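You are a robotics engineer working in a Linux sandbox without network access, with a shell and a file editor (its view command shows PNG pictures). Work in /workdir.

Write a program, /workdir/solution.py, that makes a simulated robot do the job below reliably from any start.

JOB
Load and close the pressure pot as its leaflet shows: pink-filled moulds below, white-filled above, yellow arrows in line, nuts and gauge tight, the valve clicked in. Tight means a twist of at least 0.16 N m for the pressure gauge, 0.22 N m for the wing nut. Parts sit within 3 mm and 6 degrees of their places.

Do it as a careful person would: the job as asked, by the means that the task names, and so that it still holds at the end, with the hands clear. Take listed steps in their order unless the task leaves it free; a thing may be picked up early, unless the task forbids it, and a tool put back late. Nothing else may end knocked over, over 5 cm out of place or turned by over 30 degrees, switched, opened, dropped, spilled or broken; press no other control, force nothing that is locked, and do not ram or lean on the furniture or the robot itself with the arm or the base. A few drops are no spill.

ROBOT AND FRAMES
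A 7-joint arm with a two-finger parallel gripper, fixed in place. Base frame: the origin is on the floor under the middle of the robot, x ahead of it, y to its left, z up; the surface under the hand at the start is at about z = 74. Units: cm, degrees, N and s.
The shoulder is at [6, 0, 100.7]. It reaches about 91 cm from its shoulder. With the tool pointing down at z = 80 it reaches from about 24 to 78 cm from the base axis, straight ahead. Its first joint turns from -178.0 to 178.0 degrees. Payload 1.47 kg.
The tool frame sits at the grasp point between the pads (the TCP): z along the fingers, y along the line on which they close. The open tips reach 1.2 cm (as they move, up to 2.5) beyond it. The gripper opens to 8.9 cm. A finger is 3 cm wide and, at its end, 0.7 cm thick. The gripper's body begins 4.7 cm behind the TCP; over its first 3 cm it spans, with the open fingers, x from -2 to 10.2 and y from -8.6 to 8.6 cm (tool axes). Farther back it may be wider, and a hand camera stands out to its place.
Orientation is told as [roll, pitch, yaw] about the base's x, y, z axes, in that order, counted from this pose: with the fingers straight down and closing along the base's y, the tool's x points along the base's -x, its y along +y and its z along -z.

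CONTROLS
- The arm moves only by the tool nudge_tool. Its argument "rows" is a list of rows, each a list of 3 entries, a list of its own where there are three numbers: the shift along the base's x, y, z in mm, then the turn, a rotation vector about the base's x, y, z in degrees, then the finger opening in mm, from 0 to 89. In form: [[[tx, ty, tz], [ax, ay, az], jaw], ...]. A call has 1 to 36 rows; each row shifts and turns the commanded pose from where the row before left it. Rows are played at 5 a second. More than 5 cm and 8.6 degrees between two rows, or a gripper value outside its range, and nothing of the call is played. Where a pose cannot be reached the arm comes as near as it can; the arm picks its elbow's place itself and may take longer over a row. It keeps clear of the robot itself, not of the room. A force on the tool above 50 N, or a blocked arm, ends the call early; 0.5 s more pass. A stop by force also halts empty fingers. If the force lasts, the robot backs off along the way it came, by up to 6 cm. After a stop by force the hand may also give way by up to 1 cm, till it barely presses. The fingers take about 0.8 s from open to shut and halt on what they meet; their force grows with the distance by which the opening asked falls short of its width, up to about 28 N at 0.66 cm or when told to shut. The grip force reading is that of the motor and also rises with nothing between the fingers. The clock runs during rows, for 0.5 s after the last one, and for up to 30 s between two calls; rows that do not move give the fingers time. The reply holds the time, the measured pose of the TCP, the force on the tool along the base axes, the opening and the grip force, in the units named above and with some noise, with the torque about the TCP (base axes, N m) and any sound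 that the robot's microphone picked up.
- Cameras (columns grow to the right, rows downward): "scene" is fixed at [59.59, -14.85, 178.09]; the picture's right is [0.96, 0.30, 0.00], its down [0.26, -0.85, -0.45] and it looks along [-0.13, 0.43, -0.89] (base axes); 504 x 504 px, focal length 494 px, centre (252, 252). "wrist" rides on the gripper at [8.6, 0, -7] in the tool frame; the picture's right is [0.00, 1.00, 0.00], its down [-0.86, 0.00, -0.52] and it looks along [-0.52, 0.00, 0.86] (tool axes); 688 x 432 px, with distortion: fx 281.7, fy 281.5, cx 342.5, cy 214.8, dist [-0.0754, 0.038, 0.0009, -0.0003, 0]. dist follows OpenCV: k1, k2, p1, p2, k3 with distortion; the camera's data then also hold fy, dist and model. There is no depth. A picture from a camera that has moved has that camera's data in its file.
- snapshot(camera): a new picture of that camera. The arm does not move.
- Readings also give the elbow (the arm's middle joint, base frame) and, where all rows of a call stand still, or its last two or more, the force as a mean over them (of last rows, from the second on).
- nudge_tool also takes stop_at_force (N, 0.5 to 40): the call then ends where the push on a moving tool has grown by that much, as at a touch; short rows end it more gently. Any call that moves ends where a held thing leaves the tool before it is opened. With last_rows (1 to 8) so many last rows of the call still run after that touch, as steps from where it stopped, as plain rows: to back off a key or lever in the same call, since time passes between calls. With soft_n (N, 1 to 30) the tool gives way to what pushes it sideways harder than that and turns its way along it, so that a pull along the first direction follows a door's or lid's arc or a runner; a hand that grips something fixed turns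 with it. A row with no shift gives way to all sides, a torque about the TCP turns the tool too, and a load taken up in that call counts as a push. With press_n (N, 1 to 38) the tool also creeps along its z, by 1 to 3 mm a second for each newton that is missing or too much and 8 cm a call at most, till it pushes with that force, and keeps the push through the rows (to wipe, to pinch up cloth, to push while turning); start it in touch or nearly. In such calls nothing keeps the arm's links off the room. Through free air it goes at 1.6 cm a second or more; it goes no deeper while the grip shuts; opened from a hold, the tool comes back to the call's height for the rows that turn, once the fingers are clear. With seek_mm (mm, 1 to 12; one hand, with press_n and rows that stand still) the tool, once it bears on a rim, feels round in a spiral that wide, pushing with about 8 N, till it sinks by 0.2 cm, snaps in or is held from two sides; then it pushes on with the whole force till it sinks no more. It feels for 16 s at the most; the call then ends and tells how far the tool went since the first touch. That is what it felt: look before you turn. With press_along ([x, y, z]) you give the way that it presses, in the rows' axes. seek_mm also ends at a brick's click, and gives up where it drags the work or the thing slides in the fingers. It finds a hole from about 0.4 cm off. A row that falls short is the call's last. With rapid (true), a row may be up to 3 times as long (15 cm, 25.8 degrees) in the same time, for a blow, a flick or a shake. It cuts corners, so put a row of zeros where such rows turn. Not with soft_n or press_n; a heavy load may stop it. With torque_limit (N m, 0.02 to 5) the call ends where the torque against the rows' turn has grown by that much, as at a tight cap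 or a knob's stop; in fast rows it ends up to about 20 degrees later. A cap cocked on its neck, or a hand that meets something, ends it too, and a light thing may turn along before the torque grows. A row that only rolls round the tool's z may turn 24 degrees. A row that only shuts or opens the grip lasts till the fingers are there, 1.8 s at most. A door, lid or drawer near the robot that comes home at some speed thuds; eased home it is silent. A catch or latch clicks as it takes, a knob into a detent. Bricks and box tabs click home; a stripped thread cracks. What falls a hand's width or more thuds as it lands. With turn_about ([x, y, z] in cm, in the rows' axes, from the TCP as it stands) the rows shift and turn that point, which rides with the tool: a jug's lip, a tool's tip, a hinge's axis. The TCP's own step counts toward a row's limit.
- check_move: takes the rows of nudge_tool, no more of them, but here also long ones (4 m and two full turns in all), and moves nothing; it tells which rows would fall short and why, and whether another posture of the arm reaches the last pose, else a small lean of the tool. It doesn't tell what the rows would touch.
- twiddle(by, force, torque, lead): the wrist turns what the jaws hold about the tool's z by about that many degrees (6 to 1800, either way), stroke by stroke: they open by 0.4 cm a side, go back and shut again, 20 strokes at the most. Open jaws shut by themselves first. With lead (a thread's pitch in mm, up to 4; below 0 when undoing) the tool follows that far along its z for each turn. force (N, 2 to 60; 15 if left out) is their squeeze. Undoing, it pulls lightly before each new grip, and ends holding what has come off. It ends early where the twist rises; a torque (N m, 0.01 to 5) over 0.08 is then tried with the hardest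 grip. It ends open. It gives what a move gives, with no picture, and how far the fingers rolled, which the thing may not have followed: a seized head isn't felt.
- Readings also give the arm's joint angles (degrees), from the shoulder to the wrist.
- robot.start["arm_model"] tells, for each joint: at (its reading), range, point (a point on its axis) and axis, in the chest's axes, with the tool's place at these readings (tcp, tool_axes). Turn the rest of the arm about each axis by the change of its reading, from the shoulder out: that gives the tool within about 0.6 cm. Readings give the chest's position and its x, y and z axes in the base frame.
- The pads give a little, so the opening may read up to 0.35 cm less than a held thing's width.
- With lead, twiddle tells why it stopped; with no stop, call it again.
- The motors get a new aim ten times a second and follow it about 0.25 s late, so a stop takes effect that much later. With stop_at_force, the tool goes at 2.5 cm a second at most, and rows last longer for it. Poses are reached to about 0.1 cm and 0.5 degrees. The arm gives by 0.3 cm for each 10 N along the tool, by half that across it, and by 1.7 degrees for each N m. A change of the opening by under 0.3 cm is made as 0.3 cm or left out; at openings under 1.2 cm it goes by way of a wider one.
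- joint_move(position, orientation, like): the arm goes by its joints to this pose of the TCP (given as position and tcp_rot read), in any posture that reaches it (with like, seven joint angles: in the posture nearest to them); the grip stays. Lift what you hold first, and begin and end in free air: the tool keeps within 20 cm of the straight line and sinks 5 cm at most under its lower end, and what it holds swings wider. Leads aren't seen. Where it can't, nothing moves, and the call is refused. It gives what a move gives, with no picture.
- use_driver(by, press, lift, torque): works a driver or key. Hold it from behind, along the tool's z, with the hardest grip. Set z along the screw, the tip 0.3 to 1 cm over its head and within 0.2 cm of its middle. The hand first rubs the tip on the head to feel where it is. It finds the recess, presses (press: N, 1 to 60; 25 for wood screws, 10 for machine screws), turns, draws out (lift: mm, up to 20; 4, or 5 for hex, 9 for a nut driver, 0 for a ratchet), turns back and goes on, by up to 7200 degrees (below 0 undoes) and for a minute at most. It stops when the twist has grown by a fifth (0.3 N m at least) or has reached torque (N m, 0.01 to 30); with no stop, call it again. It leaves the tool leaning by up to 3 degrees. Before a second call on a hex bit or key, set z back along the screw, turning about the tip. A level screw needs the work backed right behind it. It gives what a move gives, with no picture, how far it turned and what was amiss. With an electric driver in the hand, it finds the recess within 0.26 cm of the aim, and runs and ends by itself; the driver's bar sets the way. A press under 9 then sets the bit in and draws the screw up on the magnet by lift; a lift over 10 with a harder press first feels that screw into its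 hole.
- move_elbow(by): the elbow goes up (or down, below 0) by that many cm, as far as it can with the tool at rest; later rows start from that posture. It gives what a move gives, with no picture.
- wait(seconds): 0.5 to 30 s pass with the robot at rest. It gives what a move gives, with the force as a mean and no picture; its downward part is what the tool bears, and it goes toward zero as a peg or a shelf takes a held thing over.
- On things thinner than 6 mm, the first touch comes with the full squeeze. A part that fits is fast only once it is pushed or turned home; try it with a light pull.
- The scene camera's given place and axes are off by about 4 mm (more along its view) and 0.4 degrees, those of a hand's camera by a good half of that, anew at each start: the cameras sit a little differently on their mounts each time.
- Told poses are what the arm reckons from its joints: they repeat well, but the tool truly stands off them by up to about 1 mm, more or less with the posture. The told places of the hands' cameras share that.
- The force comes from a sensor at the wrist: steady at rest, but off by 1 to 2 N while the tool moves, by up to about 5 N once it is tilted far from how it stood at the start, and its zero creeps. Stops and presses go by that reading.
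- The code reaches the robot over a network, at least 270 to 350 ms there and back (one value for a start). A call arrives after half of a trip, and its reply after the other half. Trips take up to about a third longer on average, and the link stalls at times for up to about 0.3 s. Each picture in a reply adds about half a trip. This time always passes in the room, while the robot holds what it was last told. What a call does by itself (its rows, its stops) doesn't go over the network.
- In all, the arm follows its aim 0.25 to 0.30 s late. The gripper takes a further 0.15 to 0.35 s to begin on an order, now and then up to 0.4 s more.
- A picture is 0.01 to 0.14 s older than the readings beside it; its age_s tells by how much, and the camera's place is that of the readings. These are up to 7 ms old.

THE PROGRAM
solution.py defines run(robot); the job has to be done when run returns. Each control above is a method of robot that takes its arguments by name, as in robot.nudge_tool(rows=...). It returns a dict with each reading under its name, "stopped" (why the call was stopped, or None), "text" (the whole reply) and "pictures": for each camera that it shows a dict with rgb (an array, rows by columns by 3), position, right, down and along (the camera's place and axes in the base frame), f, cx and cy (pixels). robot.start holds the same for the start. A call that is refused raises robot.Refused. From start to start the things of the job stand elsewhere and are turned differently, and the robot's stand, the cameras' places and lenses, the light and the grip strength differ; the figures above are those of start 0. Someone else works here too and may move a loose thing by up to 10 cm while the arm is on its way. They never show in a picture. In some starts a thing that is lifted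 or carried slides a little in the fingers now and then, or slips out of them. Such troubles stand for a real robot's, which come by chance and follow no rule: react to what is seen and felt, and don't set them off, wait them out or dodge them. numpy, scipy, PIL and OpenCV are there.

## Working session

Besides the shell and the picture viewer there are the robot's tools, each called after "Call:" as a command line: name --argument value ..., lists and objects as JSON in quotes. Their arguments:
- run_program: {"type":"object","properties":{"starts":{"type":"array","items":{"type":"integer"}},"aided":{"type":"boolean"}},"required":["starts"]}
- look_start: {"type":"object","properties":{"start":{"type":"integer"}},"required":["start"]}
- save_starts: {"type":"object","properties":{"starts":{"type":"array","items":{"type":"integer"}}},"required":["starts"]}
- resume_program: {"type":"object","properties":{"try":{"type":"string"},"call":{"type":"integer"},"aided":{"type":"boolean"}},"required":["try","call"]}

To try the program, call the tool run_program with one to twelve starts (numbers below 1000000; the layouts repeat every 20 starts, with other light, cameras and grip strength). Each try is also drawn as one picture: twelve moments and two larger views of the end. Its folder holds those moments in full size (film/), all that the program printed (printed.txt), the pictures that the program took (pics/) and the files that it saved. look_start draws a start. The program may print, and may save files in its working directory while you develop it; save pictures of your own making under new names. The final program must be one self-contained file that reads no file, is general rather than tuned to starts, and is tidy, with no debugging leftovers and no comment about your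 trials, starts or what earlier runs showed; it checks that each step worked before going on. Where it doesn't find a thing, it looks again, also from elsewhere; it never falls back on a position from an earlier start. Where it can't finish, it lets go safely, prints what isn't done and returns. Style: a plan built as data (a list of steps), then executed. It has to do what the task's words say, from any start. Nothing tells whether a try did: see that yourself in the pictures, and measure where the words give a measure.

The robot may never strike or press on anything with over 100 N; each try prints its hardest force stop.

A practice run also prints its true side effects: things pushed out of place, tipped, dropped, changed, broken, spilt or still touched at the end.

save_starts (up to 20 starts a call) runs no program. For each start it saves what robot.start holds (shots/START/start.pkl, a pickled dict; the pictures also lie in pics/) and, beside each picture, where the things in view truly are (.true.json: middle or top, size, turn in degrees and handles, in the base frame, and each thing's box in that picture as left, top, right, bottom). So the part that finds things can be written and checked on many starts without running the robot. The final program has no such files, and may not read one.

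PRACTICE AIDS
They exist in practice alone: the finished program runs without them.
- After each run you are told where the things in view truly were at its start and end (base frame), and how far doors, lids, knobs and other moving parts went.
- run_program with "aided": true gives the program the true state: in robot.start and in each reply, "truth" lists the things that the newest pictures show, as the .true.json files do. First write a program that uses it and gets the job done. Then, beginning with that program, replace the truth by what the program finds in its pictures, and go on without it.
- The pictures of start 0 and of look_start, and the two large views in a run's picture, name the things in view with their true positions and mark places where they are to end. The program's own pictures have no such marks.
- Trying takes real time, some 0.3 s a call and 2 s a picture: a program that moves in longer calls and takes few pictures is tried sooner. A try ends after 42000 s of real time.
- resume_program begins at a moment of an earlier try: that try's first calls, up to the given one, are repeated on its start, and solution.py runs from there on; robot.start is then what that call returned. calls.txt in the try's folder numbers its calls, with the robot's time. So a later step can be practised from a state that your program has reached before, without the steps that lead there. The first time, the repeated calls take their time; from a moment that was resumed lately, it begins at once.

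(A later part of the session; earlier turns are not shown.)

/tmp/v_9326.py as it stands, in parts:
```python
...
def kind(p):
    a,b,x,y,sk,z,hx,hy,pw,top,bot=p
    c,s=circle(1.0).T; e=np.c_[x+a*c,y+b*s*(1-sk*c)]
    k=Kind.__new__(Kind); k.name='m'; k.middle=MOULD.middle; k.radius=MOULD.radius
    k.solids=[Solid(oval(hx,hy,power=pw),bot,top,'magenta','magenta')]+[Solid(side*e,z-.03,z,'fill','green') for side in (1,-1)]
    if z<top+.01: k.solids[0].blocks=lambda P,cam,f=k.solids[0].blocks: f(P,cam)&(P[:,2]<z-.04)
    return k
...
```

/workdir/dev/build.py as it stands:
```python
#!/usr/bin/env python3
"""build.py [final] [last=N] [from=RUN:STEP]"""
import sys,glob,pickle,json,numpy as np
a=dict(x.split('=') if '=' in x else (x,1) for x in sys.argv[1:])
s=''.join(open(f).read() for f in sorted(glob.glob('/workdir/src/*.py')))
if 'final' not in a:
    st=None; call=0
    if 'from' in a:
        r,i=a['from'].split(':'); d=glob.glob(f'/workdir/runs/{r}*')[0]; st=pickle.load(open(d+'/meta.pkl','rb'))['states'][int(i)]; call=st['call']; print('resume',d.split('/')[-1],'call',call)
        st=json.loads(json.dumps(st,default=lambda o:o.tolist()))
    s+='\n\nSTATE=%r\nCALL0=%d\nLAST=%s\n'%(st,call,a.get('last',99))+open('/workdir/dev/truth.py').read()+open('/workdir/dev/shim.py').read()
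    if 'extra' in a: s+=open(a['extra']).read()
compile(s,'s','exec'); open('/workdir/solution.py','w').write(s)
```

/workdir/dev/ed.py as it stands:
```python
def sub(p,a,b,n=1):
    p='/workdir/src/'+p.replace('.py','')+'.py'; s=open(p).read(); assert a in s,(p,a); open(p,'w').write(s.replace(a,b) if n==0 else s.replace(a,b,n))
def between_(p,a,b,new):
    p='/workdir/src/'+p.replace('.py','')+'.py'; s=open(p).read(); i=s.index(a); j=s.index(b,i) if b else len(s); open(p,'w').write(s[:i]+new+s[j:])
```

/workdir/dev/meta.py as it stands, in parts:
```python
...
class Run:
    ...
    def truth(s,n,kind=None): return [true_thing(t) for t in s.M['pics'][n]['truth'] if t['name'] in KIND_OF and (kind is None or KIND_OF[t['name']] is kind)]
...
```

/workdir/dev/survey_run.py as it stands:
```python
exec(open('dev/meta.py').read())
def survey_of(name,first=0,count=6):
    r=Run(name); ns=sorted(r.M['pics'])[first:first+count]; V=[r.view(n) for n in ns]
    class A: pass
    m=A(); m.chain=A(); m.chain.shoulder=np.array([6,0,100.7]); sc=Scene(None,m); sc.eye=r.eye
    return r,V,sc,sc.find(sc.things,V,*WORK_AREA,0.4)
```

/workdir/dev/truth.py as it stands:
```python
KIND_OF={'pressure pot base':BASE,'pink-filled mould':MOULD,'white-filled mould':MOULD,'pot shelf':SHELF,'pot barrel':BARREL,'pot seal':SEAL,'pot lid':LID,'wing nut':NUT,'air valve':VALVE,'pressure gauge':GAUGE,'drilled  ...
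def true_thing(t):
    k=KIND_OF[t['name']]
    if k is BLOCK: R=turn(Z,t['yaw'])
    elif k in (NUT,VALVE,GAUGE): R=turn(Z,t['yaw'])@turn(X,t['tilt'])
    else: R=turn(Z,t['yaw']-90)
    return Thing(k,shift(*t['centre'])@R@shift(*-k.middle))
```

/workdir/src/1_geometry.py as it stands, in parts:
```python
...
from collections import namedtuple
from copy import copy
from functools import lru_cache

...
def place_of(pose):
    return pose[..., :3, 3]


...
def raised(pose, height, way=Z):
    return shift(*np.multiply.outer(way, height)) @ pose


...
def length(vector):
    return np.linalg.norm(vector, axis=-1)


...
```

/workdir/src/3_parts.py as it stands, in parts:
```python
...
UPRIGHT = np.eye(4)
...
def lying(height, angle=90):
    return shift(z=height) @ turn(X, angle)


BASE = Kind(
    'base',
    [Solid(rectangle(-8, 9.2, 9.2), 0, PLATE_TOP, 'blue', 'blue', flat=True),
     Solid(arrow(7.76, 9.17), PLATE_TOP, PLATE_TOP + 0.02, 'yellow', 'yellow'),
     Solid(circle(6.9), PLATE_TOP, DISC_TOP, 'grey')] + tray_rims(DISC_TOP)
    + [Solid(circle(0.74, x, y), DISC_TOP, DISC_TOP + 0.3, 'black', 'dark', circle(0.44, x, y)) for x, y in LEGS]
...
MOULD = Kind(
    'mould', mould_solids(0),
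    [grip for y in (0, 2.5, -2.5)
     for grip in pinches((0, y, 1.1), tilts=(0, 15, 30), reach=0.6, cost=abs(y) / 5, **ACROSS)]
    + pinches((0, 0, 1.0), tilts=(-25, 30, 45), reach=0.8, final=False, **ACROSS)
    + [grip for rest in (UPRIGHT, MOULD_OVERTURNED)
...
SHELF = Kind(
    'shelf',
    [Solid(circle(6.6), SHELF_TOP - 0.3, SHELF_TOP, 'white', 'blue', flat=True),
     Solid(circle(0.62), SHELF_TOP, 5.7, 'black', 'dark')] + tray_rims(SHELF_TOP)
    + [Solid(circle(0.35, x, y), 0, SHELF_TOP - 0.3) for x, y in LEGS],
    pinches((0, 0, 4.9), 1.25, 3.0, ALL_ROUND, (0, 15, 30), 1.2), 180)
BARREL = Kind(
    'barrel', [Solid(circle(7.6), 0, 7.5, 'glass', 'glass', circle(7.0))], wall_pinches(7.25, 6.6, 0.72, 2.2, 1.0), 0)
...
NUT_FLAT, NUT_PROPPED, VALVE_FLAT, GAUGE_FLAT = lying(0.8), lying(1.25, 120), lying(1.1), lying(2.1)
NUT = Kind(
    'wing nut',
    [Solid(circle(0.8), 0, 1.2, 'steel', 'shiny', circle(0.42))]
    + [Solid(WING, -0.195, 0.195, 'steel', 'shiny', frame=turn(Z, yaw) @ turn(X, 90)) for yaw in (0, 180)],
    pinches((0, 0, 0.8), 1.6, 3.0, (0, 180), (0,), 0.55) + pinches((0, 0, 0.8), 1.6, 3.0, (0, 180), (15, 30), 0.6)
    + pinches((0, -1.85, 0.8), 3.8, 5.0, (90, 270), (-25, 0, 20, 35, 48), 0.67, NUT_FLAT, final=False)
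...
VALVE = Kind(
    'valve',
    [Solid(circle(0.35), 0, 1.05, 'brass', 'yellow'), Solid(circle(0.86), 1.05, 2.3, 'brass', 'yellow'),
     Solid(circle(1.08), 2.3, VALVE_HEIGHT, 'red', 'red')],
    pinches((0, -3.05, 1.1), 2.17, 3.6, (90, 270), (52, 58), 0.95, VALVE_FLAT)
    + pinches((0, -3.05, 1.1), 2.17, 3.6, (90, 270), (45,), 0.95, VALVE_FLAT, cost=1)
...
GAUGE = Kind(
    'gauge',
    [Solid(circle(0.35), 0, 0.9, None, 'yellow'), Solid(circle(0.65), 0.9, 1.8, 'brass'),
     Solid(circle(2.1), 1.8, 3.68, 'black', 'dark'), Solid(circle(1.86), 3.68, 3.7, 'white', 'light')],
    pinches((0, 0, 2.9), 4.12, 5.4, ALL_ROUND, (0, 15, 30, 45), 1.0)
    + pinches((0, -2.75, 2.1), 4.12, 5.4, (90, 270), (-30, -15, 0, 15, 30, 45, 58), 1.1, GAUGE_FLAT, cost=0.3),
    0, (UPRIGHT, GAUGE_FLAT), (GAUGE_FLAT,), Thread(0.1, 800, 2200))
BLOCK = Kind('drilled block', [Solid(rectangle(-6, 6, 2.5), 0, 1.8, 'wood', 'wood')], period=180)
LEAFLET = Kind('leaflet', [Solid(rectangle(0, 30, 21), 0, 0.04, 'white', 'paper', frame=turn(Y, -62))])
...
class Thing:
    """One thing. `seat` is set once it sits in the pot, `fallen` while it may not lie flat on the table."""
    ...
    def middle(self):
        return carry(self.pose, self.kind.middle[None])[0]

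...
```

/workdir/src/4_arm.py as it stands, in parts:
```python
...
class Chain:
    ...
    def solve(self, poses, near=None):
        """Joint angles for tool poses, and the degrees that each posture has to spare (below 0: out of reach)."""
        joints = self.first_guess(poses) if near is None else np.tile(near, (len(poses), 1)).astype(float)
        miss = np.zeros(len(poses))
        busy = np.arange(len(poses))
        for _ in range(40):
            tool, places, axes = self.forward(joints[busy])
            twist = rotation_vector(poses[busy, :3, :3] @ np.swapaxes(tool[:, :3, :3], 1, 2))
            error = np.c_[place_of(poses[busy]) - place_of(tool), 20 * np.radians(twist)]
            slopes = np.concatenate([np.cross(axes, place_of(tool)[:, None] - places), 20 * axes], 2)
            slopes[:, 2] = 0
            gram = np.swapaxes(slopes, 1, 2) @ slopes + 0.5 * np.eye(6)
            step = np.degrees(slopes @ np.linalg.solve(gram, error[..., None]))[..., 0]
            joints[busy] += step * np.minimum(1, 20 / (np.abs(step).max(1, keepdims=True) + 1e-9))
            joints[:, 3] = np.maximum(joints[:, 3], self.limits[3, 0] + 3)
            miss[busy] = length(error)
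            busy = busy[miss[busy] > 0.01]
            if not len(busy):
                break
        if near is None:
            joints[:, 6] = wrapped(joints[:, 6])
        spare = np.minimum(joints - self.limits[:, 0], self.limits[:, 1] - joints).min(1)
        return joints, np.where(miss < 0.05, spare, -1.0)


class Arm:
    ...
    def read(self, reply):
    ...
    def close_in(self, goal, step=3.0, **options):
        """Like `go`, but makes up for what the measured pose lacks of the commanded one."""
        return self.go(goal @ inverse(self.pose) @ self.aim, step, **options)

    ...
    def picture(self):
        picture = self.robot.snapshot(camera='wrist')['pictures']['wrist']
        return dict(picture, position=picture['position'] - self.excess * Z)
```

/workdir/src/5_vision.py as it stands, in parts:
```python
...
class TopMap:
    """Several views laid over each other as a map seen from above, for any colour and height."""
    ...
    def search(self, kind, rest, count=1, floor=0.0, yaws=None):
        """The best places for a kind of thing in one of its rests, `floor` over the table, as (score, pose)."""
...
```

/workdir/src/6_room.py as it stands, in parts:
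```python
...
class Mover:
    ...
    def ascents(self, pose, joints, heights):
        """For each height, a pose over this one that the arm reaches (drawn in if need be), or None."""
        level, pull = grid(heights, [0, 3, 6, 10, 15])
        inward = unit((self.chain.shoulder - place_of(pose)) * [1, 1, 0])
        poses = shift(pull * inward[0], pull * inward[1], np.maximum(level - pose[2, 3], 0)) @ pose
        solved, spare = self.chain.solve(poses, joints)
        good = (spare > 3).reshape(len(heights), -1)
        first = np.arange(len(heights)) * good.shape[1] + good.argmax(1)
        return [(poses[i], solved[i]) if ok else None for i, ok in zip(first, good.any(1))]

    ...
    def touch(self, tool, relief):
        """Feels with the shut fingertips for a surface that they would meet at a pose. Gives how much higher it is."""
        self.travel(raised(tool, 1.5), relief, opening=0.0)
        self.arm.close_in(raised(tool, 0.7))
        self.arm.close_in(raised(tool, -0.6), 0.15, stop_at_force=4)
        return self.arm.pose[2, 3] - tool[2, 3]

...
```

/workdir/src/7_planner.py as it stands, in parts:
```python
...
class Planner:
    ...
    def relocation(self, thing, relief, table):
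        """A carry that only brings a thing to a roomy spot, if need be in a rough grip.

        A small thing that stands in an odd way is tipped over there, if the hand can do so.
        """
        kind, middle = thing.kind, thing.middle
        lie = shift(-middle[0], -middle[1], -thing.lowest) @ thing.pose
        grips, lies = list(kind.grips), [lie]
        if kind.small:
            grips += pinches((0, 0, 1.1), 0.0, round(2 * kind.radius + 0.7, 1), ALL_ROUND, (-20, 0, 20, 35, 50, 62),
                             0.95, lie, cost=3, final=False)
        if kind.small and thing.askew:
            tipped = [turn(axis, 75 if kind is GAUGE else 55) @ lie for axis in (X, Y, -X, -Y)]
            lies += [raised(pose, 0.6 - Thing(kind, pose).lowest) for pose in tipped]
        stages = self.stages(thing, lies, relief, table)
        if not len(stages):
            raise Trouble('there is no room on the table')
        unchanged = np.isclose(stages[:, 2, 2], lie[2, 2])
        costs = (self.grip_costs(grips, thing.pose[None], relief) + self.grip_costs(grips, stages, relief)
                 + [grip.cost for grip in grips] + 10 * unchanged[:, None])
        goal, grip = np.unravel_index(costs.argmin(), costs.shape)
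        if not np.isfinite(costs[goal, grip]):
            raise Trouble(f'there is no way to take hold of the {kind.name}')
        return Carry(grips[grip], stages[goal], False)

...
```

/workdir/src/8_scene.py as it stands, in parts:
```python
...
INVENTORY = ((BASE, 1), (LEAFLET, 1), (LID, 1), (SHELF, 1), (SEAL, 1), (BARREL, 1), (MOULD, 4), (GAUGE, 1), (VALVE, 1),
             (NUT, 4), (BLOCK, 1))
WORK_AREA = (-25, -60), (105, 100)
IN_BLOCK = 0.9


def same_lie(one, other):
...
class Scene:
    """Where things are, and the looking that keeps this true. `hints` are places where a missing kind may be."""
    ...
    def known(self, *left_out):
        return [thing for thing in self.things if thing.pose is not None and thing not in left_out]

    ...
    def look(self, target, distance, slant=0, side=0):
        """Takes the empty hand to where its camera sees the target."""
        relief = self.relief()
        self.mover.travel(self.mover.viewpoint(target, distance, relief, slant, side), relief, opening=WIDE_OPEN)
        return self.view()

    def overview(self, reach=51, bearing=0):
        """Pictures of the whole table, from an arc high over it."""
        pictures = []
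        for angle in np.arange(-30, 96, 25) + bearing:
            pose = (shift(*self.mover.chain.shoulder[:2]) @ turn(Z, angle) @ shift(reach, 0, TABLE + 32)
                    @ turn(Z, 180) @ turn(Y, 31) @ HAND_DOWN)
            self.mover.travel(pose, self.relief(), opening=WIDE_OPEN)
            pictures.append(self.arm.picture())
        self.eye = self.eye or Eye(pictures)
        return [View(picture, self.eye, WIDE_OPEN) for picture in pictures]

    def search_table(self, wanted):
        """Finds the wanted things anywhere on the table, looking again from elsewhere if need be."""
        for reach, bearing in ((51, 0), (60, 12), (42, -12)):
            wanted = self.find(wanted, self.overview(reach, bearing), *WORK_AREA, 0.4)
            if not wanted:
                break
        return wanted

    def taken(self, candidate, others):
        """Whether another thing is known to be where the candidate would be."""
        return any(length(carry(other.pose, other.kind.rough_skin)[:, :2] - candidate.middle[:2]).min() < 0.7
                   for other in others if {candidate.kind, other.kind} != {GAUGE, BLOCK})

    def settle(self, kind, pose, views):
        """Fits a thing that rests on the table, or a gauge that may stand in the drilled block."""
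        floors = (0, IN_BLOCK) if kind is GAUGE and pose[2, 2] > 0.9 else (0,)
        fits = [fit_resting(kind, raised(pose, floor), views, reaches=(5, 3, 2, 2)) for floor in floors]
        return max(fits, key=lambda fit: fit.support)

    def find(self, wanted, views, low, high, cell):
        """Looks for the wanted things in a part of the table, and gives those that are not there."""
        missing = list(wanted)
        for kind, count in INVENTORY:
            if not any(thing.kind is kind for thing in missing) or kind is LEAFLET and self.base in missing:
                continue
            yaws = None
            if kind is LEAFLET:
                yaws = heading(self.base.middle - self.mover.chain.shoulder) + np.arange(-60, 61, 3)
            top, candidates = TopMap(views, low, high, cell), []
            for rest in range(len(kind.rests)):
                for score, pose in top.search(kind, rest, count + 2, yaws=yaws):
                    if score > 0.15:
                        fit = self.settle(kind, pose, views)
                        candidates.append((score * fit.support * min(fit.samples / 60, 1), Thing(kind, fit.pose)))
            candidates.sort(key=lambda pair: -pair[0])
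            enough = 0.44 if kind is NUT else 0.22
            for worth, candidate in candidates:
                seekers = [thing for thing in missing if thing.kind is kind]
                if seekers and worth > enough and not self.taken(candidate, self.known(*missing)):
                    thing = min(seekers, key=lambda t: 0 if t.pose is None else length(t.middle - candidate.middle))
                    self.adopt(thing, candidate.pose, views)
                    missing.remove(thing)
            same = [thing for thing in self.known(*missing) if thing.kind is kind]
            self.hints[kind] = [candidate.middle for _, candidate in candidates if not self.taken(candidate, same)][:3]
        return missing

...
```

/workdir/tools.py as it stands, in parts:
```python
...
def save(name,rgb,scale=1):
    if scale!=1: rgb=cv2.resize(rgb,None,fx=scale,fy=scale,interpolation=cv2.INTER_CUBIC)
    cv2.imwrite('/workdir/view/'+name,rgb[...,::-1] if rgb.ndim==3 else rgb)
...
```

```bash
cd /workdir && python3 - <<'E'
exec(open('dev/ed.py').read())
sub('4_arm',"""        spare = np.minimum(joints - self.limits[:, 0], self.limits[:, 1] - joints).min(1)
        return joints, np.where(miss < 0.05, spare, -1.0)
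""","""        return joints, np.where(miss < 0.05, self.spare(joints), -1.0)

    def spare(self, joints):
        return np.minimum(joints - self.limits[:, 0], self.limits[:, 1] - joints).min(-1)
""")
sub('6_room',"good = (spare > 3).reshape(len(heights), -1)","good = (spare > np.clip(self.chain.spare(joints) - 1, 0, 3)).reshape(len(heights), -1)")
sub('6_room',"self.arm.close_in(raised(tool, -0.6), 0.15, stop_at_force=4)","self.arm.close_in(raised(tool, -0.6), 0.08, stop_at_force=4)")
sub('3_parts',"0, (UPRIGHT, GAUGE_FLAT), (GAUGE_FLAT,), Thread","0, (UPRIGHT, GAUGE_FLAT, lying(3.7, 180)), (GAUGE_FLAT,), Thread")
sub('7_planner',"        if kind.small and thing.askew:","        if kind.small and (thing.askew or lie[2, 2] < -0.9):")
sub('7_planner',"A small thing that stands in an odd way is tipped","A small thing that stands askew or on its head is tipped")
sub('8_scene',"IN_BLOCK = 0.9\n","IN_BLOCK = 0.9\nPROOF_NEEDED = {NUT: 0.44, MOULD: 0.22, VALVE: 0.22}\n")
sub('8_scene',"enough = 0.44 if kind is NUT else 0.22","enough = PROOF_NEEDED.get(kind, 0.17)")
sub('8_scene',"def overview(self, reach=51, bearing=0):","def overview(self, reach, count):")
sub('8_scene',"np.arange(-30, 96, 25) + bearing","np.linspace(-30, 95, count)")
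between_('8_scene',"        for reach, bearing in ((51, 0)","    def taken(",'''        for reach, count in ((51, 6), (60, 7), (42, 5)):
            wanted = self.find(wanted, self.overview(reach, count), *WORK_AREA, 0.4)
            if all(thing.pose is not None for thing in self.things if thing.kind.radius > 5 and thing.kind is not BLOCK):
                wanted = [thing for thing in wanted if not self.follow_hints(thing)]
            if not wanted:
                break
        return wanted

    def follow_hints(self, thing):
        """Looks more closely where a missing thing may be. True if it is there."""
        hints, found = self.hints.get(thing.kind, []), False
        for hint in hints:
            if not found and 35 < length((hint - self.mover.chain.shoulder)[:2]) < 90:
                with suppress(Trouble):
                    view, span = self.look(hint, 24 + thing.kind.radius), 6 + thing.kind.radius
                    found = not self.find([thing], [view], hint - span, hint + span, 0.2)
        self.hints[thing.kind] = hints
        return found

''')
sub('1_geometry',"from copy import copy\n","from contextlib import suppress\nfrom copy import copy\n")
E
awk 'length>120{print FILENAME":"FNR":"$0}' src/*.py; dev/lg 033_start629 0 0 c | cut -c1-100 | tail -4; dev/v <<'E'
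exec(open('dev/survey_run.py').read())
print([(k.name,round(k.radius,1)) for k,_ in INVENTORY])
r=Run('035_start797')
for ns,low,high,c in (([1106],(53,-22),(81,6),.2),([1108,1110,1112,1114,1116,1118],*WORK_AREA,.4),([1096],(53,-22),(81,6),.2)):
    V=[r.view(n) for n in ns]; top=TopMap(V,low,high,c); sc=Scene(None,None)
    for rest in range(3):
        for s,p in top.search(GAUGE,rest,2):
            f=sc.settle(GAUGE,p,V); print(len(ns),rest,round(s,2),Thing(GAUGE,f.pose).middle.round(1),round(f.support,2),f.samples,'w%.2f'%(s*f.support))
r,V,sc,miss=survey_of('033_start629'); print([t.kind.name for t in miss],[t.middle.round(1) for t in sc.known() if t.kind is MOULD],[t['centre'] for t in T.truth(9) if 'mould' in t['name']])
E
```

```text
src/8_scene.py:68:            if all(thing.pose is not None for thing in self.things if thing.kind.radius > 5 and thing.kind is not BLOCK):
   c7 11s joint  > (42.14 36.00 105.96) F(-.1 .1 -.3) Tz0.00 w8.88  
   c9 14s joint  > (23.44 47.86 106.05) F(.2 -.1 -.4) Tz0.02 w8.88  
   c11 17s joint  > (1.68 50.80 105.94) F(.5 .1 -.4) Tz0.04 w8.88  
 = search_table missing []
[('base', np.float64(13.7)), ('leaflet', np.float64(25.8)), ('lid', np.float64(12.3)), ('shelf', np.float64(6.9)), ('seal', np.float64(8.2)), ('barrel', np.float64(8.5)), ('mould', np.float64(4.2)), ('gauge', np.float64(2.8)), ('valve', np.float64(2.2)), ('wing nut', np.float64(2.0)), ('drilled block', np.float64(6.6))]
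1 0 0.5 [75.   4.6 76.8] 0.17 160 w0.08
1 0 0.3 [ 60.2 -15.   76.8] 0.0 43 w0.00
1 1 0.77 [ 67.2 -15.   76.1] 0.15 178 w0.12
1 1 0.52 [ 67.3 -14.9  76.1] 0.14 110 w0.07
1 2 0.91 [ 67.1 -15.5  75.9] 0.72 118 w0.66
1 2 0.41 [58.7 -4.5 75.9] 0.16 118 w0.07
6 0 0.44 [ 80.7 -48.8  76.8] 0.15 172 w0.06
6 0 0.41 [ 83.3 -51.1  76.8] 0.04 174 w0.01
6 1 0.7 [ 67.2 -15.7  76.1] 0.3 492 w0.21
6 1 0.62 [ 67.  -15.   76.1] 0.23 414 w0.14
6 2 0.88 [ 67.1 -15.7  75.9] 0.78 378 w0.69
6 2 0.35 [56.9 28.  75.9] 0.14 531 w0.05
1 0 0.85 [67.1 -7.7 75.8] 1.0 144 w0.85
1 0 0.46 [74.4  4.6 76.8] 0.15 160 w0.07
1 1 0.43 [60.1 -4.1 76.1] 0.11 177 w0.05
1 1 0.36 [60.3 -1.5 76.1] 0.11 131 w0.04
1 2 0.37 [59.  -4.5 75.9] 0.18 118 w0.06
1 2 0.31 [ 60.6 -15.4  75.9] 0.0 42 w0.00
['mould'] [array([33.2, 20.1, 74.8]), array([40.7, 25.4, 74.8]), array([27.7, 28.3, 74.8])] [[27.8, 28.2, 74.8], [40.7, 25.2, 74.8], [33.2, 19.8, 74.8], [33.6, 32.4, 74.8]]
```

```bash
cd /workdir && grep -m6 "= locate" runs/033_start629/log.txt; dev/v <<'E'
exec(open('dev/survey_run.py').read())
r=Run('033_start629'); r.eye.mount=np.eye(4); V=[r.view(n) for n in sorted(r.M['pics'])[:6]]; top=TopMap(V,*WORK_AREA,.4); sc=Scene(None,None)
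for s,p in top.search(MOULD,0,9):
    f=sc.settle(MOULD,p,V); print(round(s,2),place_of(p).round(1),Thing(MOULD,f.pose).middle.round(1),round(f.support,2),f.samples)
print([(k,np.round(place_of(p),1)) for k,p,s,pk in r.M['states'][1]['things'] if k=='mould'])
T.save('a.png',V[3].picture['rgb'])
E
```

```text
 = locate (46.41 39.81 79.40) pink0.00 err()
 = locate (40.84 25.35 74.78) pink1.00 err()
 = locate (27.91 28.38 74.78) pink1.00 err()
 = locate (21.12 44.29 76.85) pink0.00 err()
 = locate (33.64 32.61 74.78) pink0.00 err()
 = locate (33.37 20.01 74.78) pink0.00 err()
0.73 [41. 26. 74.] [40.9 25.8 74.8] 0.7 324
0.62 [27.8 28.8 74. ] [27.7 28.9 74.8] 0.61 407
0.61 [33.4 20.8 74. ] [33.4 20.5 74.8] 0.77 455
0.55 [33.4 33.2 74. ] [33.6 33.1 74.8] 0.79 275
0.54 [38.6 28.8 74. ] [38.5 28.6 74.8] 0.38 252
0.53 [36.2 23.2 74. ] [36.4 22.7 74.8] 0.4 378
0.53 [25.4 31.6 74. ] [25.2 31.5 74.8] 0.28 362
0.52 [31.4 27.6 74. ] [31.1 27.4 74.8] 0.32 397
0.51 [41.8 22.4 74. ] [42.2 22.6 74.8] 0.23 360
[('mould', array([40.9, 25.8, 74. ])), ('mould', array([33.4, 20.5, 74. ])), ('mould', array([33.6, 33.1, 74. ])), ('mould', array([27.7, 28.9, 74. ]))]
```

View /workdir/view/a.png

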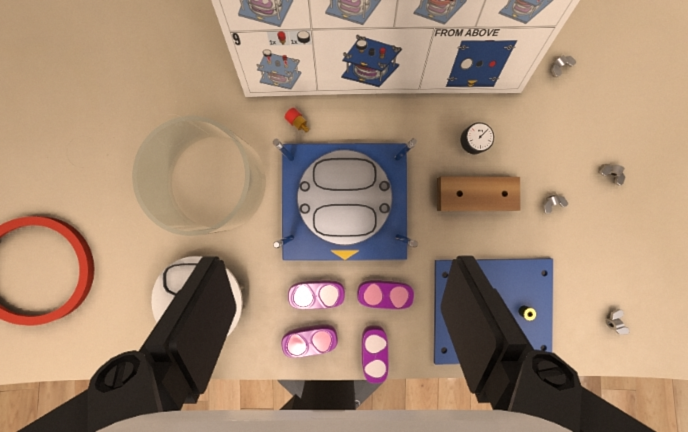

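```bash
cd /workdir && python3 - <<'E'
exec(open('dev/ed.py').read())
sub('8_scene',"top.search(kind, rest, count + 2, yaws=yaws)","top.search(kind, rest, 3 * count, yaws=yaws)")
sub('8_scene',"            if all(thing.pose is not None for thing in self.things if thing.kind.radius > 5 and thing.kind is not BLOCK):\n",
"            if all(thing.pose is not None for thing in self.things if thing.kind in TALL):\n")
sub('8_scene',"IN_BLOCK = 0.9\n","TALL = BASE, LEAFLET, SHELF, BARREL\nIN_BLOCK = 0.9\n")
E
dev/v <<'E'
exec(open('dev/survey_run.py').read())
for n in ('033_start629','035_start818','031_start442','033_start671'):
    t0=time.time(); r,V,sc,miss=survey_of(n); TH=[true_thing(t) for t in T.truth(int(n[-3:])%20) if t['name'] in KIND_OF]
    print(n,[t.kind.name for t in miss],'%.0fs'%(time.time()-t0),max(min(length(t.middle-o.middle) for o in sc.known() if o.kind is t.kind) for t in TH).round(1))
E
python3 dev/build.py
```

```text
033_start629 [] 23s 0.3
035_start818 [] 23s 0.9
031_start442 [] 24s 0.3
033_start671 [] 23s 0.3
```

Call:
run_program --starts '[917,938,942,963,984,1005,1026,1047]' --aided false

```text
start 917: the program ran to its end; ended at 2601 s after 1296 calls; force stops 1, the hardest at 50 N; side effects: none; picture: runs/036_start917/film.png
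truly, at the start (base frame, cm): pressure pot base middle [56.0, 19.6, 79.4], turned 172.0 degrees; pot shelf middle [37.4, 44.6, 76.9], turned 21.0 degrees; pink-filled mould middle [32.2, 27.1, 74.8], turned 81.0 degrees; pink-filled mould middle [42.1, 12.9, 74.8], turned -90.0 degrees; white-filled mould middle [33.7, 15.1, 74.8], turned -30.0 degrees; white-filled mould middle [41.4, 24.8, 74.8], turned -98.0 degrees; pot barrel middle [59.0, 42.1, 77.7], turned 151.0 degrees; pot seal middle [52.4, 68.3, 74.5], turned 33.0 degrees; pot lid middle [41.0, -5.7, 75.4], turned 170.0 degrees; pressure gauge middle [67.0, -7.8, 75.8], turned 147.0 degrees; air valve middle [53.2, -28.7, 75.1], turned -79.0 degrees; wing nut middle [45.1, -26.6, 74.8], turned 17.0 degrees; wing nut middle [66.6, -16.2, 74.8], turned 54.0 degrees; wing nut middle [54.6, -13.6, 74.8], turned -77.0 degrees; wing nut middle [51.1, -22.2, 74.8], turned -81.0 degrees; drilled block middle [56.5, 0.0, 74.9], turned -90.0 degrees
truly, at the end (base frame, cm): pressure pot base middle [56.0, 19.6, 79.4], turned 172.0 degrees; pot shelf middle [56.0, 19.1, 78.7], turned -8.0 degrees; pink-filled mould middle [55.5, 15.7, 76.6], turned -6.0 degrees; pot barrel middle [56.0, 19.0, 78.9], turned -83.0 degrees; pot seal middle [56.1, 18.9, 82.5], turned -47.0 degrees; pot lid middle [56.0, 19.1, 84.5], turned 172.0 degrees; pressure gauge middle [60.6, 18.4, 86.0], turned 177.0 degrees; air valve middle [51.5, 19.7, 85.9], turned -1.0 degrees; wing nut middle [64.5, 23.6, 84.8], turned -10.0 degrees; wing nut middle [62.8, 12.2, 84.8], turned 50.0 degrees; wing nut middle [49.1, 25.9, 84.8], turned -138.0 degrees; wing nut middle [47.4, 14.4, 84.8], turned -57.0 degrees; pressure pot leaflet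 middle [82.3, 25.9, 87.3], turned -86.0 degrees; drilled block middle [56.5, 0.0, 74.9], turned -90.0 degrees
The pressure pot is loaded and closed. ['15:the held thing left the tool; the commanded pose is now the ', '15:the wing nut slipped out', '22:stopped in row 4: the held thing left the tool; the commande', '22:the valve slipped out']

start 938: the program ran to its end; ended at 2539 s after 1300 calls; force stops 0; side effects: none; picture: runs/036_start938/film.png
truly, at the start (base frame, cm): pressure pot base middle [43.2, 38.8, 79.4], turned -43.0 degrees; pot shelf middle [21.1, 31.6, 76.9], turned -44.0 degrees; pink-filled mould middle [1.4, 50.6, 74.8], turned 29.0 degrees; pink-filled mould middle [60.6, 32.6, 74.8], turned -116.0 degrees; white-filled mould middle [29.5, 18.5, 74.8], turned -46.0 degrees; white-filled mould middle [36.1, 25.3, 74.8], turned -67.0 degrees; pot barrel middle [29.7, 51.6, 77.7], turned 45.0 degrees; pot seal middle [12.5, 69.0, 74.5], turned -64.0 degrees; pot lid middle [47.8, 12.7, 75.4], turned 45.0 degrees; pressure gauge middle [55.4, 24.5, 76.7], turned -45.0 degrees; air valve middle [62.7, 8.0, 75.1], turned -148.0 degrees; wing nut middle [71.5, 22.5, 74.8], turned -35.0 degrees; wing nut middle [69.8, 4.0, 74.8], turned -40.0 degrees; wing nut middle [57.8, 2.1, 74.8], turned 94.0 degrees; wing nut middle [64.0, -0.8, 74.8], turned 173.0 degrees
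truly, at the end (base frame, cm): pressure pot base middle [43.2, 38.9, 79.4], turned -43.0 degrees; pot shelf middle [43.6, 39.3, 78.7], turned 137.0 degrees; pink-filled mould middle [41.3, 36.8, 76.6], turned -43.0 degrees; pot barrel middle [43.6, 39.4, 78.9], turned 35.0 degrees; pot seal middle [43.5, 39.5, 82.5], turned -93.0 degrees; pot lid middle [43.7, 39.3, 84.5], turned -43.0 degrees; pressure gauge middle [40.3, 42.5, 86.1], turned -174.0 degrees; air valve middle [44.2, 36.7, 84.8], turned -112.0 degrees; wing nut middle [45.2, 29.7, 84.8], turned 5.0 degrees; wing nut middle [53.2, 38.1, 84.8], turned 65.0 degrees; wing nut middle [41.9, 48.9, 84.8], turned -85.0 degrees; wing nut middle [33.9, 40.4, 84.8], turned -88.0 degrees; pressure pot leaflet middle [66.3, 50.8, 87.3], turned -48.0 degrees; drilled block middle [57.6, 22.2, 74.9], turned -45.0 degrees
The pressure pot is loaded and closed. ['5:the mould slipped out', '23:the valve does not sit in its place', '24:stopped in row 7: the held thing left the tool; the commande', '24:the gauge slipped out']

start 942: the program ran to its end; ended at 2455 s after 1205 calls; force stops 1, the hardest at 50 N; side effects: none; picture: runs/036_start942/film.png
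truly, at the start (base frame, cm): pressure pot base middle [50.6, 35.3, 79.4], turned -50.0 degrees; pot shelf middle [19.8, 34.1, 76.9], turned -57.0 degrees; pink-filled mould middle [27.6, 21.0, 74.8], turned -44.0 degrees; pink-filled mould middle [43.3, 16.2, 74.8], turned -76.0 degrees; white-filled mould middle [35.5, 11.3, 74.8], turned 145.0 degrees; white-filled mould middle [36.4, 28.8, 74.8], turned -38.0 degrees; pot barrel middle [33.2, 47.0, 77.7], turned 47.0 degrees; pot seal middle [17.7, 68.1, 74.5], turned 179.0 degrees; pot lid middle [55.5, 4.8, 75.4], turned -46.0 degrees; pressure gauge middle [81.0, 19.7, 75.8], turned 15.0 degrees; air valve middle [76.5, 10.9, 75.1], turned -151.0 degrees; wing nut middle [64.5, -13.2, 74.8], turned 98.0 degrees; wing nut middle [69.0, -2.4, 74.8], turned -6.0 degrees; wing nut middle [89.9, 7.9, 74.8], turned 60.0 degrees; wing nut middle [67.9, 23.2, 74.8], turned 79.0 degrees; drilled block middle [61.2, 18.7, 74.9], turned -45.0 degrees
truly, at the end (base frame, cm): pressure pot base middle [50.6, 35.3, 79.4], turned -50.0 degrees; pot shelf middle [51.1, 35.7, 78.7], turned 129.0 degrees; pink-filled mould middle [48.6, 33.5, 76.6], turned -51.0 degrees; pot barrel middle [51.2, 35.7, 78.9], turned 25.0 degrees; pot seal middle [51.1, 35.7, 82.5], turned 128.0 degrees; pot lid middle [51.1, 35.6, 84.5], turned -50.0 degrees; pressure gauge middle [48.2, 39.1, 86.1], turned 150.0 degrees; air valve middle [54.0, 32.1, 85.9], turned 114.0 degrees; wing nut middle [41.6, 38.0, 84.8], turned 89.0 degrees; wing nut middle [50.6, 45.3, 84.8], turned -55.0 degrees; wing nut middle [60.5, 33.3, 84.8], turned -19.0 degrees; wing nut middle [51.6, 25.9, 84.8], turned -138.0 degrees; pressure pot leaflet middle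 [62.4, 55.1, 87.3], turned -50.0 degrees; drilled block middle [61.2, 18.7, 74.9], turned -45.0 degrees
The pressure pot is loaded and closed. []

start 963: the program ran to its end; ended at 2474 s after 1229 calls; force stops 0; side effects: none; picture: runs/036_start963/film.png
truly, at the start (base frame, cm): pressure pot base middle [49.1, 43.3, 79.4], turned -52.0 degrees; pot shelf middle [21.4, 42.0, 76.9], turned -50.0 degrees; pink-filled mould middle [25.0, 26.7, 74.8], turned -47.0 degrees; pink-filled mould middle [44.7, 21.1, 74.8], turned 42.0 degrees; white-filled mould middle [36.9, 24.0, 74.8], turned 72.0 degrees; white-filled mould middle [32.1, 34.1, 74.8], turned -53.0 degrees; pot barrel middle [33.2, 55.1, 77.7], turned 45.0 degrees; pot seal middle [9.5, 67.8, 74.5], turned 103.0 degrees; pot lid middle [55.6, 5.6, 75.4], turned 139.0 degrees; pressure gauge middle [61.8, 19.0, 75.8], turned -7.0 degrees; air valve middle [67.3, 30.6, 75.1], turned -19.0 degrees; wing nut middle [71.6, -0.3, 74.8], turned 169.0 degrees; wing nut middle [77.2, 24.0, 74.8], turned -87.0 degrees; wing nut middle [62.2, 37.0, 74.8], turned -119.0 degrees; wing nut middle [64.9, -13.2, 74.8], turned -72.0 degrees; drilled block middle [61.1, 24.5, 74.9], turned -42.0 degrees
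truly, at the end (base frame, cm): pressure pot base middle [49.1, 43.2, 79.4], turned -52.0 degrees; pot shelf middle [49.6, 43.7, 78.7], turned -52.0 degrees; pink-filled mould middle [47.0, 41.6, 76.6], turned -52.0 degrees; pot barrel middle [49.7, 43.6, 78.9], turned 23.0 degrees; pot seal middle [49.6, 43.6, 82.5], turned 52.0 degrees; pot lid middle [49.6, 43.6, 84.5], turned -52.0 degrees; pressure gauge middle [46.8, 47.2, 86.1], turned 98.0 degrees; air valve middle [52.4, 39.9, 85.9], turned -41.0 degrees; wing nut middle [59.0, 41.0, 84.8], turned 73.0 degrees; wing nut middle [49.5, 53.3, 84.8], turned -10.0 degrees; wing nut middle [49.8, 33.9, 84.8], turned -138.0 degrees; wing nut middle [40.3, 46.3, 84.8], turned -134.0 degrees; pressure pot leaflet middle [66.0, 61.1, 87.3], turned -49.0 degrees; drilled block middle [61.1, 24.5, 74.9], turned -42.0 degrees
The pressure pot is loaded and closed. ['6:the mould slipped out']

start 984: the program ran to its end; ended at 2286 s after 1177 calls; force stops 0; side effects: none; picture: runs/036_start984/film.png
truly, at the start (base frame, cm): pressure pot base middle [58.7, 19.3, 79.4], turned -24.0 degrees; pot shelf middle [44.7, 43.8, 76.9], turned -94.0 degrees; pink-filled mould middle [32.2, 29.7, 74.8], turned -88.0 degrees; pink-filled mould middle [40.8, 13.3, 74.8], turned -95.0 degrees; white-filled mould middle [33.4, 18.2, 74.8], turned -90.0 degrees; white-filled mould middle [40.7, 26.2, 74.8], turned -91.0 degrees; pot barrel middle [63.3, 40.4, 77.7], turned 0.0 degrees; pot seal middle [51.7, 64.0, 74.5], turned -37.0 degrees; pot lid middle [40.5, -3.0, 75.4], turned -90.0 degrees; pressure gauge middle [70.6, -17.9, 75.8], turned 138.0 degrees; air valve middle [58.4, -28.0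, 75.1], turned -140.0 degrees; wing nut middle [45.7, -23.3, 74.8], turned 9.0 degrees; wing nut middle [51.0, -16.5, 74.8], turned 110.0 degrees; wing nut middle [44.7, -31.4, 74.8], turned -158.0 degrees; wing nut middle [68.3, 3.5, 74.8], turned -53.0 degrees; drilled block middle [56.5, 0.0, 74.9], turned -90.0 degrees
truly, at the end (base frame, cm): pressure pot base middle [58.7, 19.3, 79.4], turned -24.0 degrees; pot shelf middle [58.9, 20.0, 78.7], turned -24.0 degrees; pot barrel middle [59.0, 19.9, 78.9], turned 123.0 degrees; pot seal middle [59.0, 19.8, 82.5], turned 179.0 degrees; pot lid middle [59.0, 19.9, 84.5], turned -24.0 degrees; pressure gauge middle [54.8, 21.7, 86.0], turned 152.0 degrees; air valve middle [63.2, 18.0, 85.9], turned -64.0 degrees; wing nut middle [68.4, 22.0, 84.8], turned 33.0 degrees; wing nut middle [54.1, 28.4, 84.8], turned -124.0 degrees; wing nut middle [49.4, 17.8, 84.8], turned -56.0 degrees; wing nut middle [63.7, 11.4, 84.8], turned -71.0 degrees; pressure pot leaflet middle [84.0, 27.0, 87.3], turned -94.0 degrees; drilled block middle [56.5, 0.0, 74.9], turned -90.0 degrees
The pressure pot is loaded and closed. []

start 1005: the program ran to its end; ended at 2503 s after 1264 calls; force stops 0; side effects: none; picture: runs/036_start1005/film.png
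truly, at the start (base frame, cm): pressure pot base middle [41.9, 40.9, 79.4], turned -55.0 degrees; pot shelf middle [11.4, 41.2, 76.9], turned 135.0 degrees; pink-filled mould middle [18.6, 30.8, 74.8], turned -38.0 degrees; pink-filled mould middle [34.3, 23.9, 74.8], turned -33.0 degrees; white-filled mould middle [26.4, 20.2, 74.8], turned -55.0 degrees; white-filled mould middle [27.1, 33.4, 74.8], turned -44.0 degrees; pot barrel middle [28.3, 55.4, 77.7], turned 44.0 degrees; pot seal middle [4.0, 65.7, 74.5], turned 55.0 degrees; pot lid middle [44.9, 12.4, 75.4], turned -45.0 degrees; pressure gauge middle [71.2, 17.2, 75.8], turned -15.0 degrees; air valve middle [49.9, -0.2, 75.1], turned 36.0 degrees; wing nut middle [60.5, 15.5, 74.8], turned -88.0 degrees; wing nut middle [71.9, 8.7, 74.8], turned -169.0 degrees; wing nut middle [60.9, 34.8, 74.8], turned -25.0 degrees; wing nut middle [62.4, 7.0, 74.8], turned -51.0 degrees
truly, at the end (base frame, cm): pressure pot base middle [41.9, 40.8, 79.4], turned -55.0 degrees; pot barrel middle [42.5, 41.2, 78.9], turned 20.0 degrees; pot seal middle [42.4, 41.2, 82.5], turned 0.0 degrees; pot lid middle [42.5, 41.1, 84.5], turned -55.0 degrees; pressure gauge middle [39.8, 44.9, 86.1], turned 111.0 degrees; air valve middle [45.1, 37.4, 85.9], turned 2.0 degrees; wing nut middle [42.6, 50.9, 84.8], turned 139.0 degrees; wing nut middle [33.1, 44.2, 84.8], turned -168.0 degrees; wing nut middle [42.1, 31.5, 84.8], turned -154.0 degrees; wing nut middle [51.6, 38.1, 84.8], turned 112.0 degrees; pressure pot leaflet middle [61.3, 59.5, 87.3], turned -48.0 degrees; drilled block middle [54.1, 25.8, 74.9], turned -45.0 degrees
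The pressure pot is loaded and closed. ['5:stopped in row 5: the held thing left the tool; the commande', '5:the mould slipped out', '6:the mould slipped out', '17:the held thing left the tool; the commanded pose is now the ', '17:the wing nut slipped out']

start 1026: the program ran to its end; ended at 2652 s after 1292 calls; force stops 0; side effects: none; picture: runs/036_start1026/film.png
truly, at the start (base frame, cm): pressure pot base middle [42.7, 49.8, 79.4], turned -45.0 degrees; pot shelf middle [15.4, 53.8, 76.9], turned -49.0 degrees; pink-filled mould middle [25.4, 38.9, 74.8], turned -35.0 degrees; pink-filled mould middle [36.1, 37.8, 74.8], turned -52.0 degrees; white-filled mould middle [32.0, 30.6, 74.8], turned -47.0 degrees; white-filled mould middle [28.1, 46.2, 74.8], turned -46.0 degrees; pot barrel middle [29.1, 64.9, 77.7], turned 45.0 degrees; pot seal middle [6.2, 74.5, 74.5], turned 173.0 degrees; pot lid middle [49.7, 25.2, 75.4], turned -40.0 degrees; pressure gauge middle [65.5, 10.5, 75.8], turned -105.0 degrees; air valve middle [51.5, 41.0, 75.1], turned 165.0 degrees; wing nut middle [59.9, 14.5, 74.8], turned -174.0 degrees; wing nut middle [67.2, 40.2, 74.8], turned -179.0 degrees; wing nut middle [60.6, 3.7, 74.8], turned -154.0 degrees; wing nut middle [55.5, 6.5, 74.8], turned 137.0 degrees; drilled block middle [57.6, 36.4, 74.9], turned -45.0 degrees
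truly, at the end (base frame, cm): pressure pot base middle [42.7, 49.8, 79.4], turned -45.0 degrees; pot shelf middle [43.2, 50.3, 78.7], turned -45.0 degrees; pot barrel middle [43.3, 50.2, 78.9], turned 52.0 degrees; pot seal middle [43.3, 50.2, 82.5], turned 159.0 degrees; pot lid middle [43.2, 50.3, 84.5], turned -45.0 degrees; pressure gauge middle [40.0, 53.5, 86.1], turned 43.0 degrees; air valve middle [46.5, 47.0, 85.9], turned -55.0 degrees; wing nut middle [41.8, 59.8, 84.8], turned 164.0 degrees; wing nut middle [44.6, 40.6, 84.8], turned 157.0 degrees; wing nut middle [33.6, 51.7, 84.8], turned -106.0 degrees; wing nut middle [52.8, 48.8, 84.8], turned -121.0 degrees; pressure pot leaflet middle [52.0, 76.8, 87.3], turned -52.0 degrees; drilled block middle [57.8, 36.3, 74.9], turned -45.0 degrees
The pressure pot is loaded and closed. ['8:the barrel slipped out', '15:the wing nut slipped out']

start 1047: the program ran to its end; ended at 2441 s after 1242 calls; force stops 1, the hardest at 50 N; side effects: none; picture: runs/036_start1047/film.png
truly, at the start (base frame, cm): pressure pot base middle [59.7, 41.9, 79.4], turned 40.0 degrees; pot shelf middle [27.3, 44.1, 76.9], turned 53.0 degrees; pink-filled mould middle [32.3, 29.4, 74.8], turned 172.0 degrees; pink-filled mould middle [49.8, 30.2, 74.8], turned 128.0 degrees; white-filled mould middle [43.1, 20.5, 74.8], turned 32.0 degrees; white-filled mould middle [37.9, 35.9, 74.8], turned -42.0 degrees; pot barrel middle [42.5, 57.8, 77.7], turned -124.0 degrees; pot seal middle [18.7, 66.3, 74.5], turned -45.0 degrees; pot lid middle [60.1, 14.4, 75.4], turned 42.0 degrees; pressure gauge middle [87.4, 15.2, 75.8], turned -104.0 degrees; air valve middle [62.4, -2.8, 75.1], turned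 -168.0 degrees; wing nut middle [75.3, -5.7, 74.8], turned 15.0 degrees; wing nut middle [80.9, 26.8, 74.8], turned -66.0 degrees; wing nut middle [73.5, 7.4, 74.8], turned 46.0 degrees; wing nut middle [69.3, 1.2, 74.8], turned -92.0 degrees
truly, at the end (base frame, cm): pressure pot base middle [59.8, 41.9, 79.4], turned 40.0 degrees; pink-filled mould middle [61.5, 39.9, 76.6], turned -140.0 degrees; pot barrel middle [59.5, 42.3, 78.9], turned 170.0 degrees; pot seal middle [59.5, 42.4, 82.5], turned -171.0 degrees; pot lid middle [59.4, 42.3, 84.5], turned 40.0 degrees; pressure gauge middle [55.9, 39.3, 86.0], turned -70.0 degrees; air valve middle [63.0, 45.2, 85.9], turned -135.0 degrees; wing nut middle [57.1, 32.9, 84.8], turned 43.0 degrees; wing nut middle [69.1, 42.9, 84.8], turned 160.0 degrees; wing nut middle [49.7, 41.7, 84.8], turned 34.0 degrees; wing nut middle [61.6, 51.8, 84.8], turned -20.0 degrees; pressure pot leaflet middle [79.8, 54.2, 87.3], turned -42.0 degrees; drilled block middle [68.3, 25.8, 74.9], turned -45.0 degrees
The pressure pot is loaded and closed. []
```

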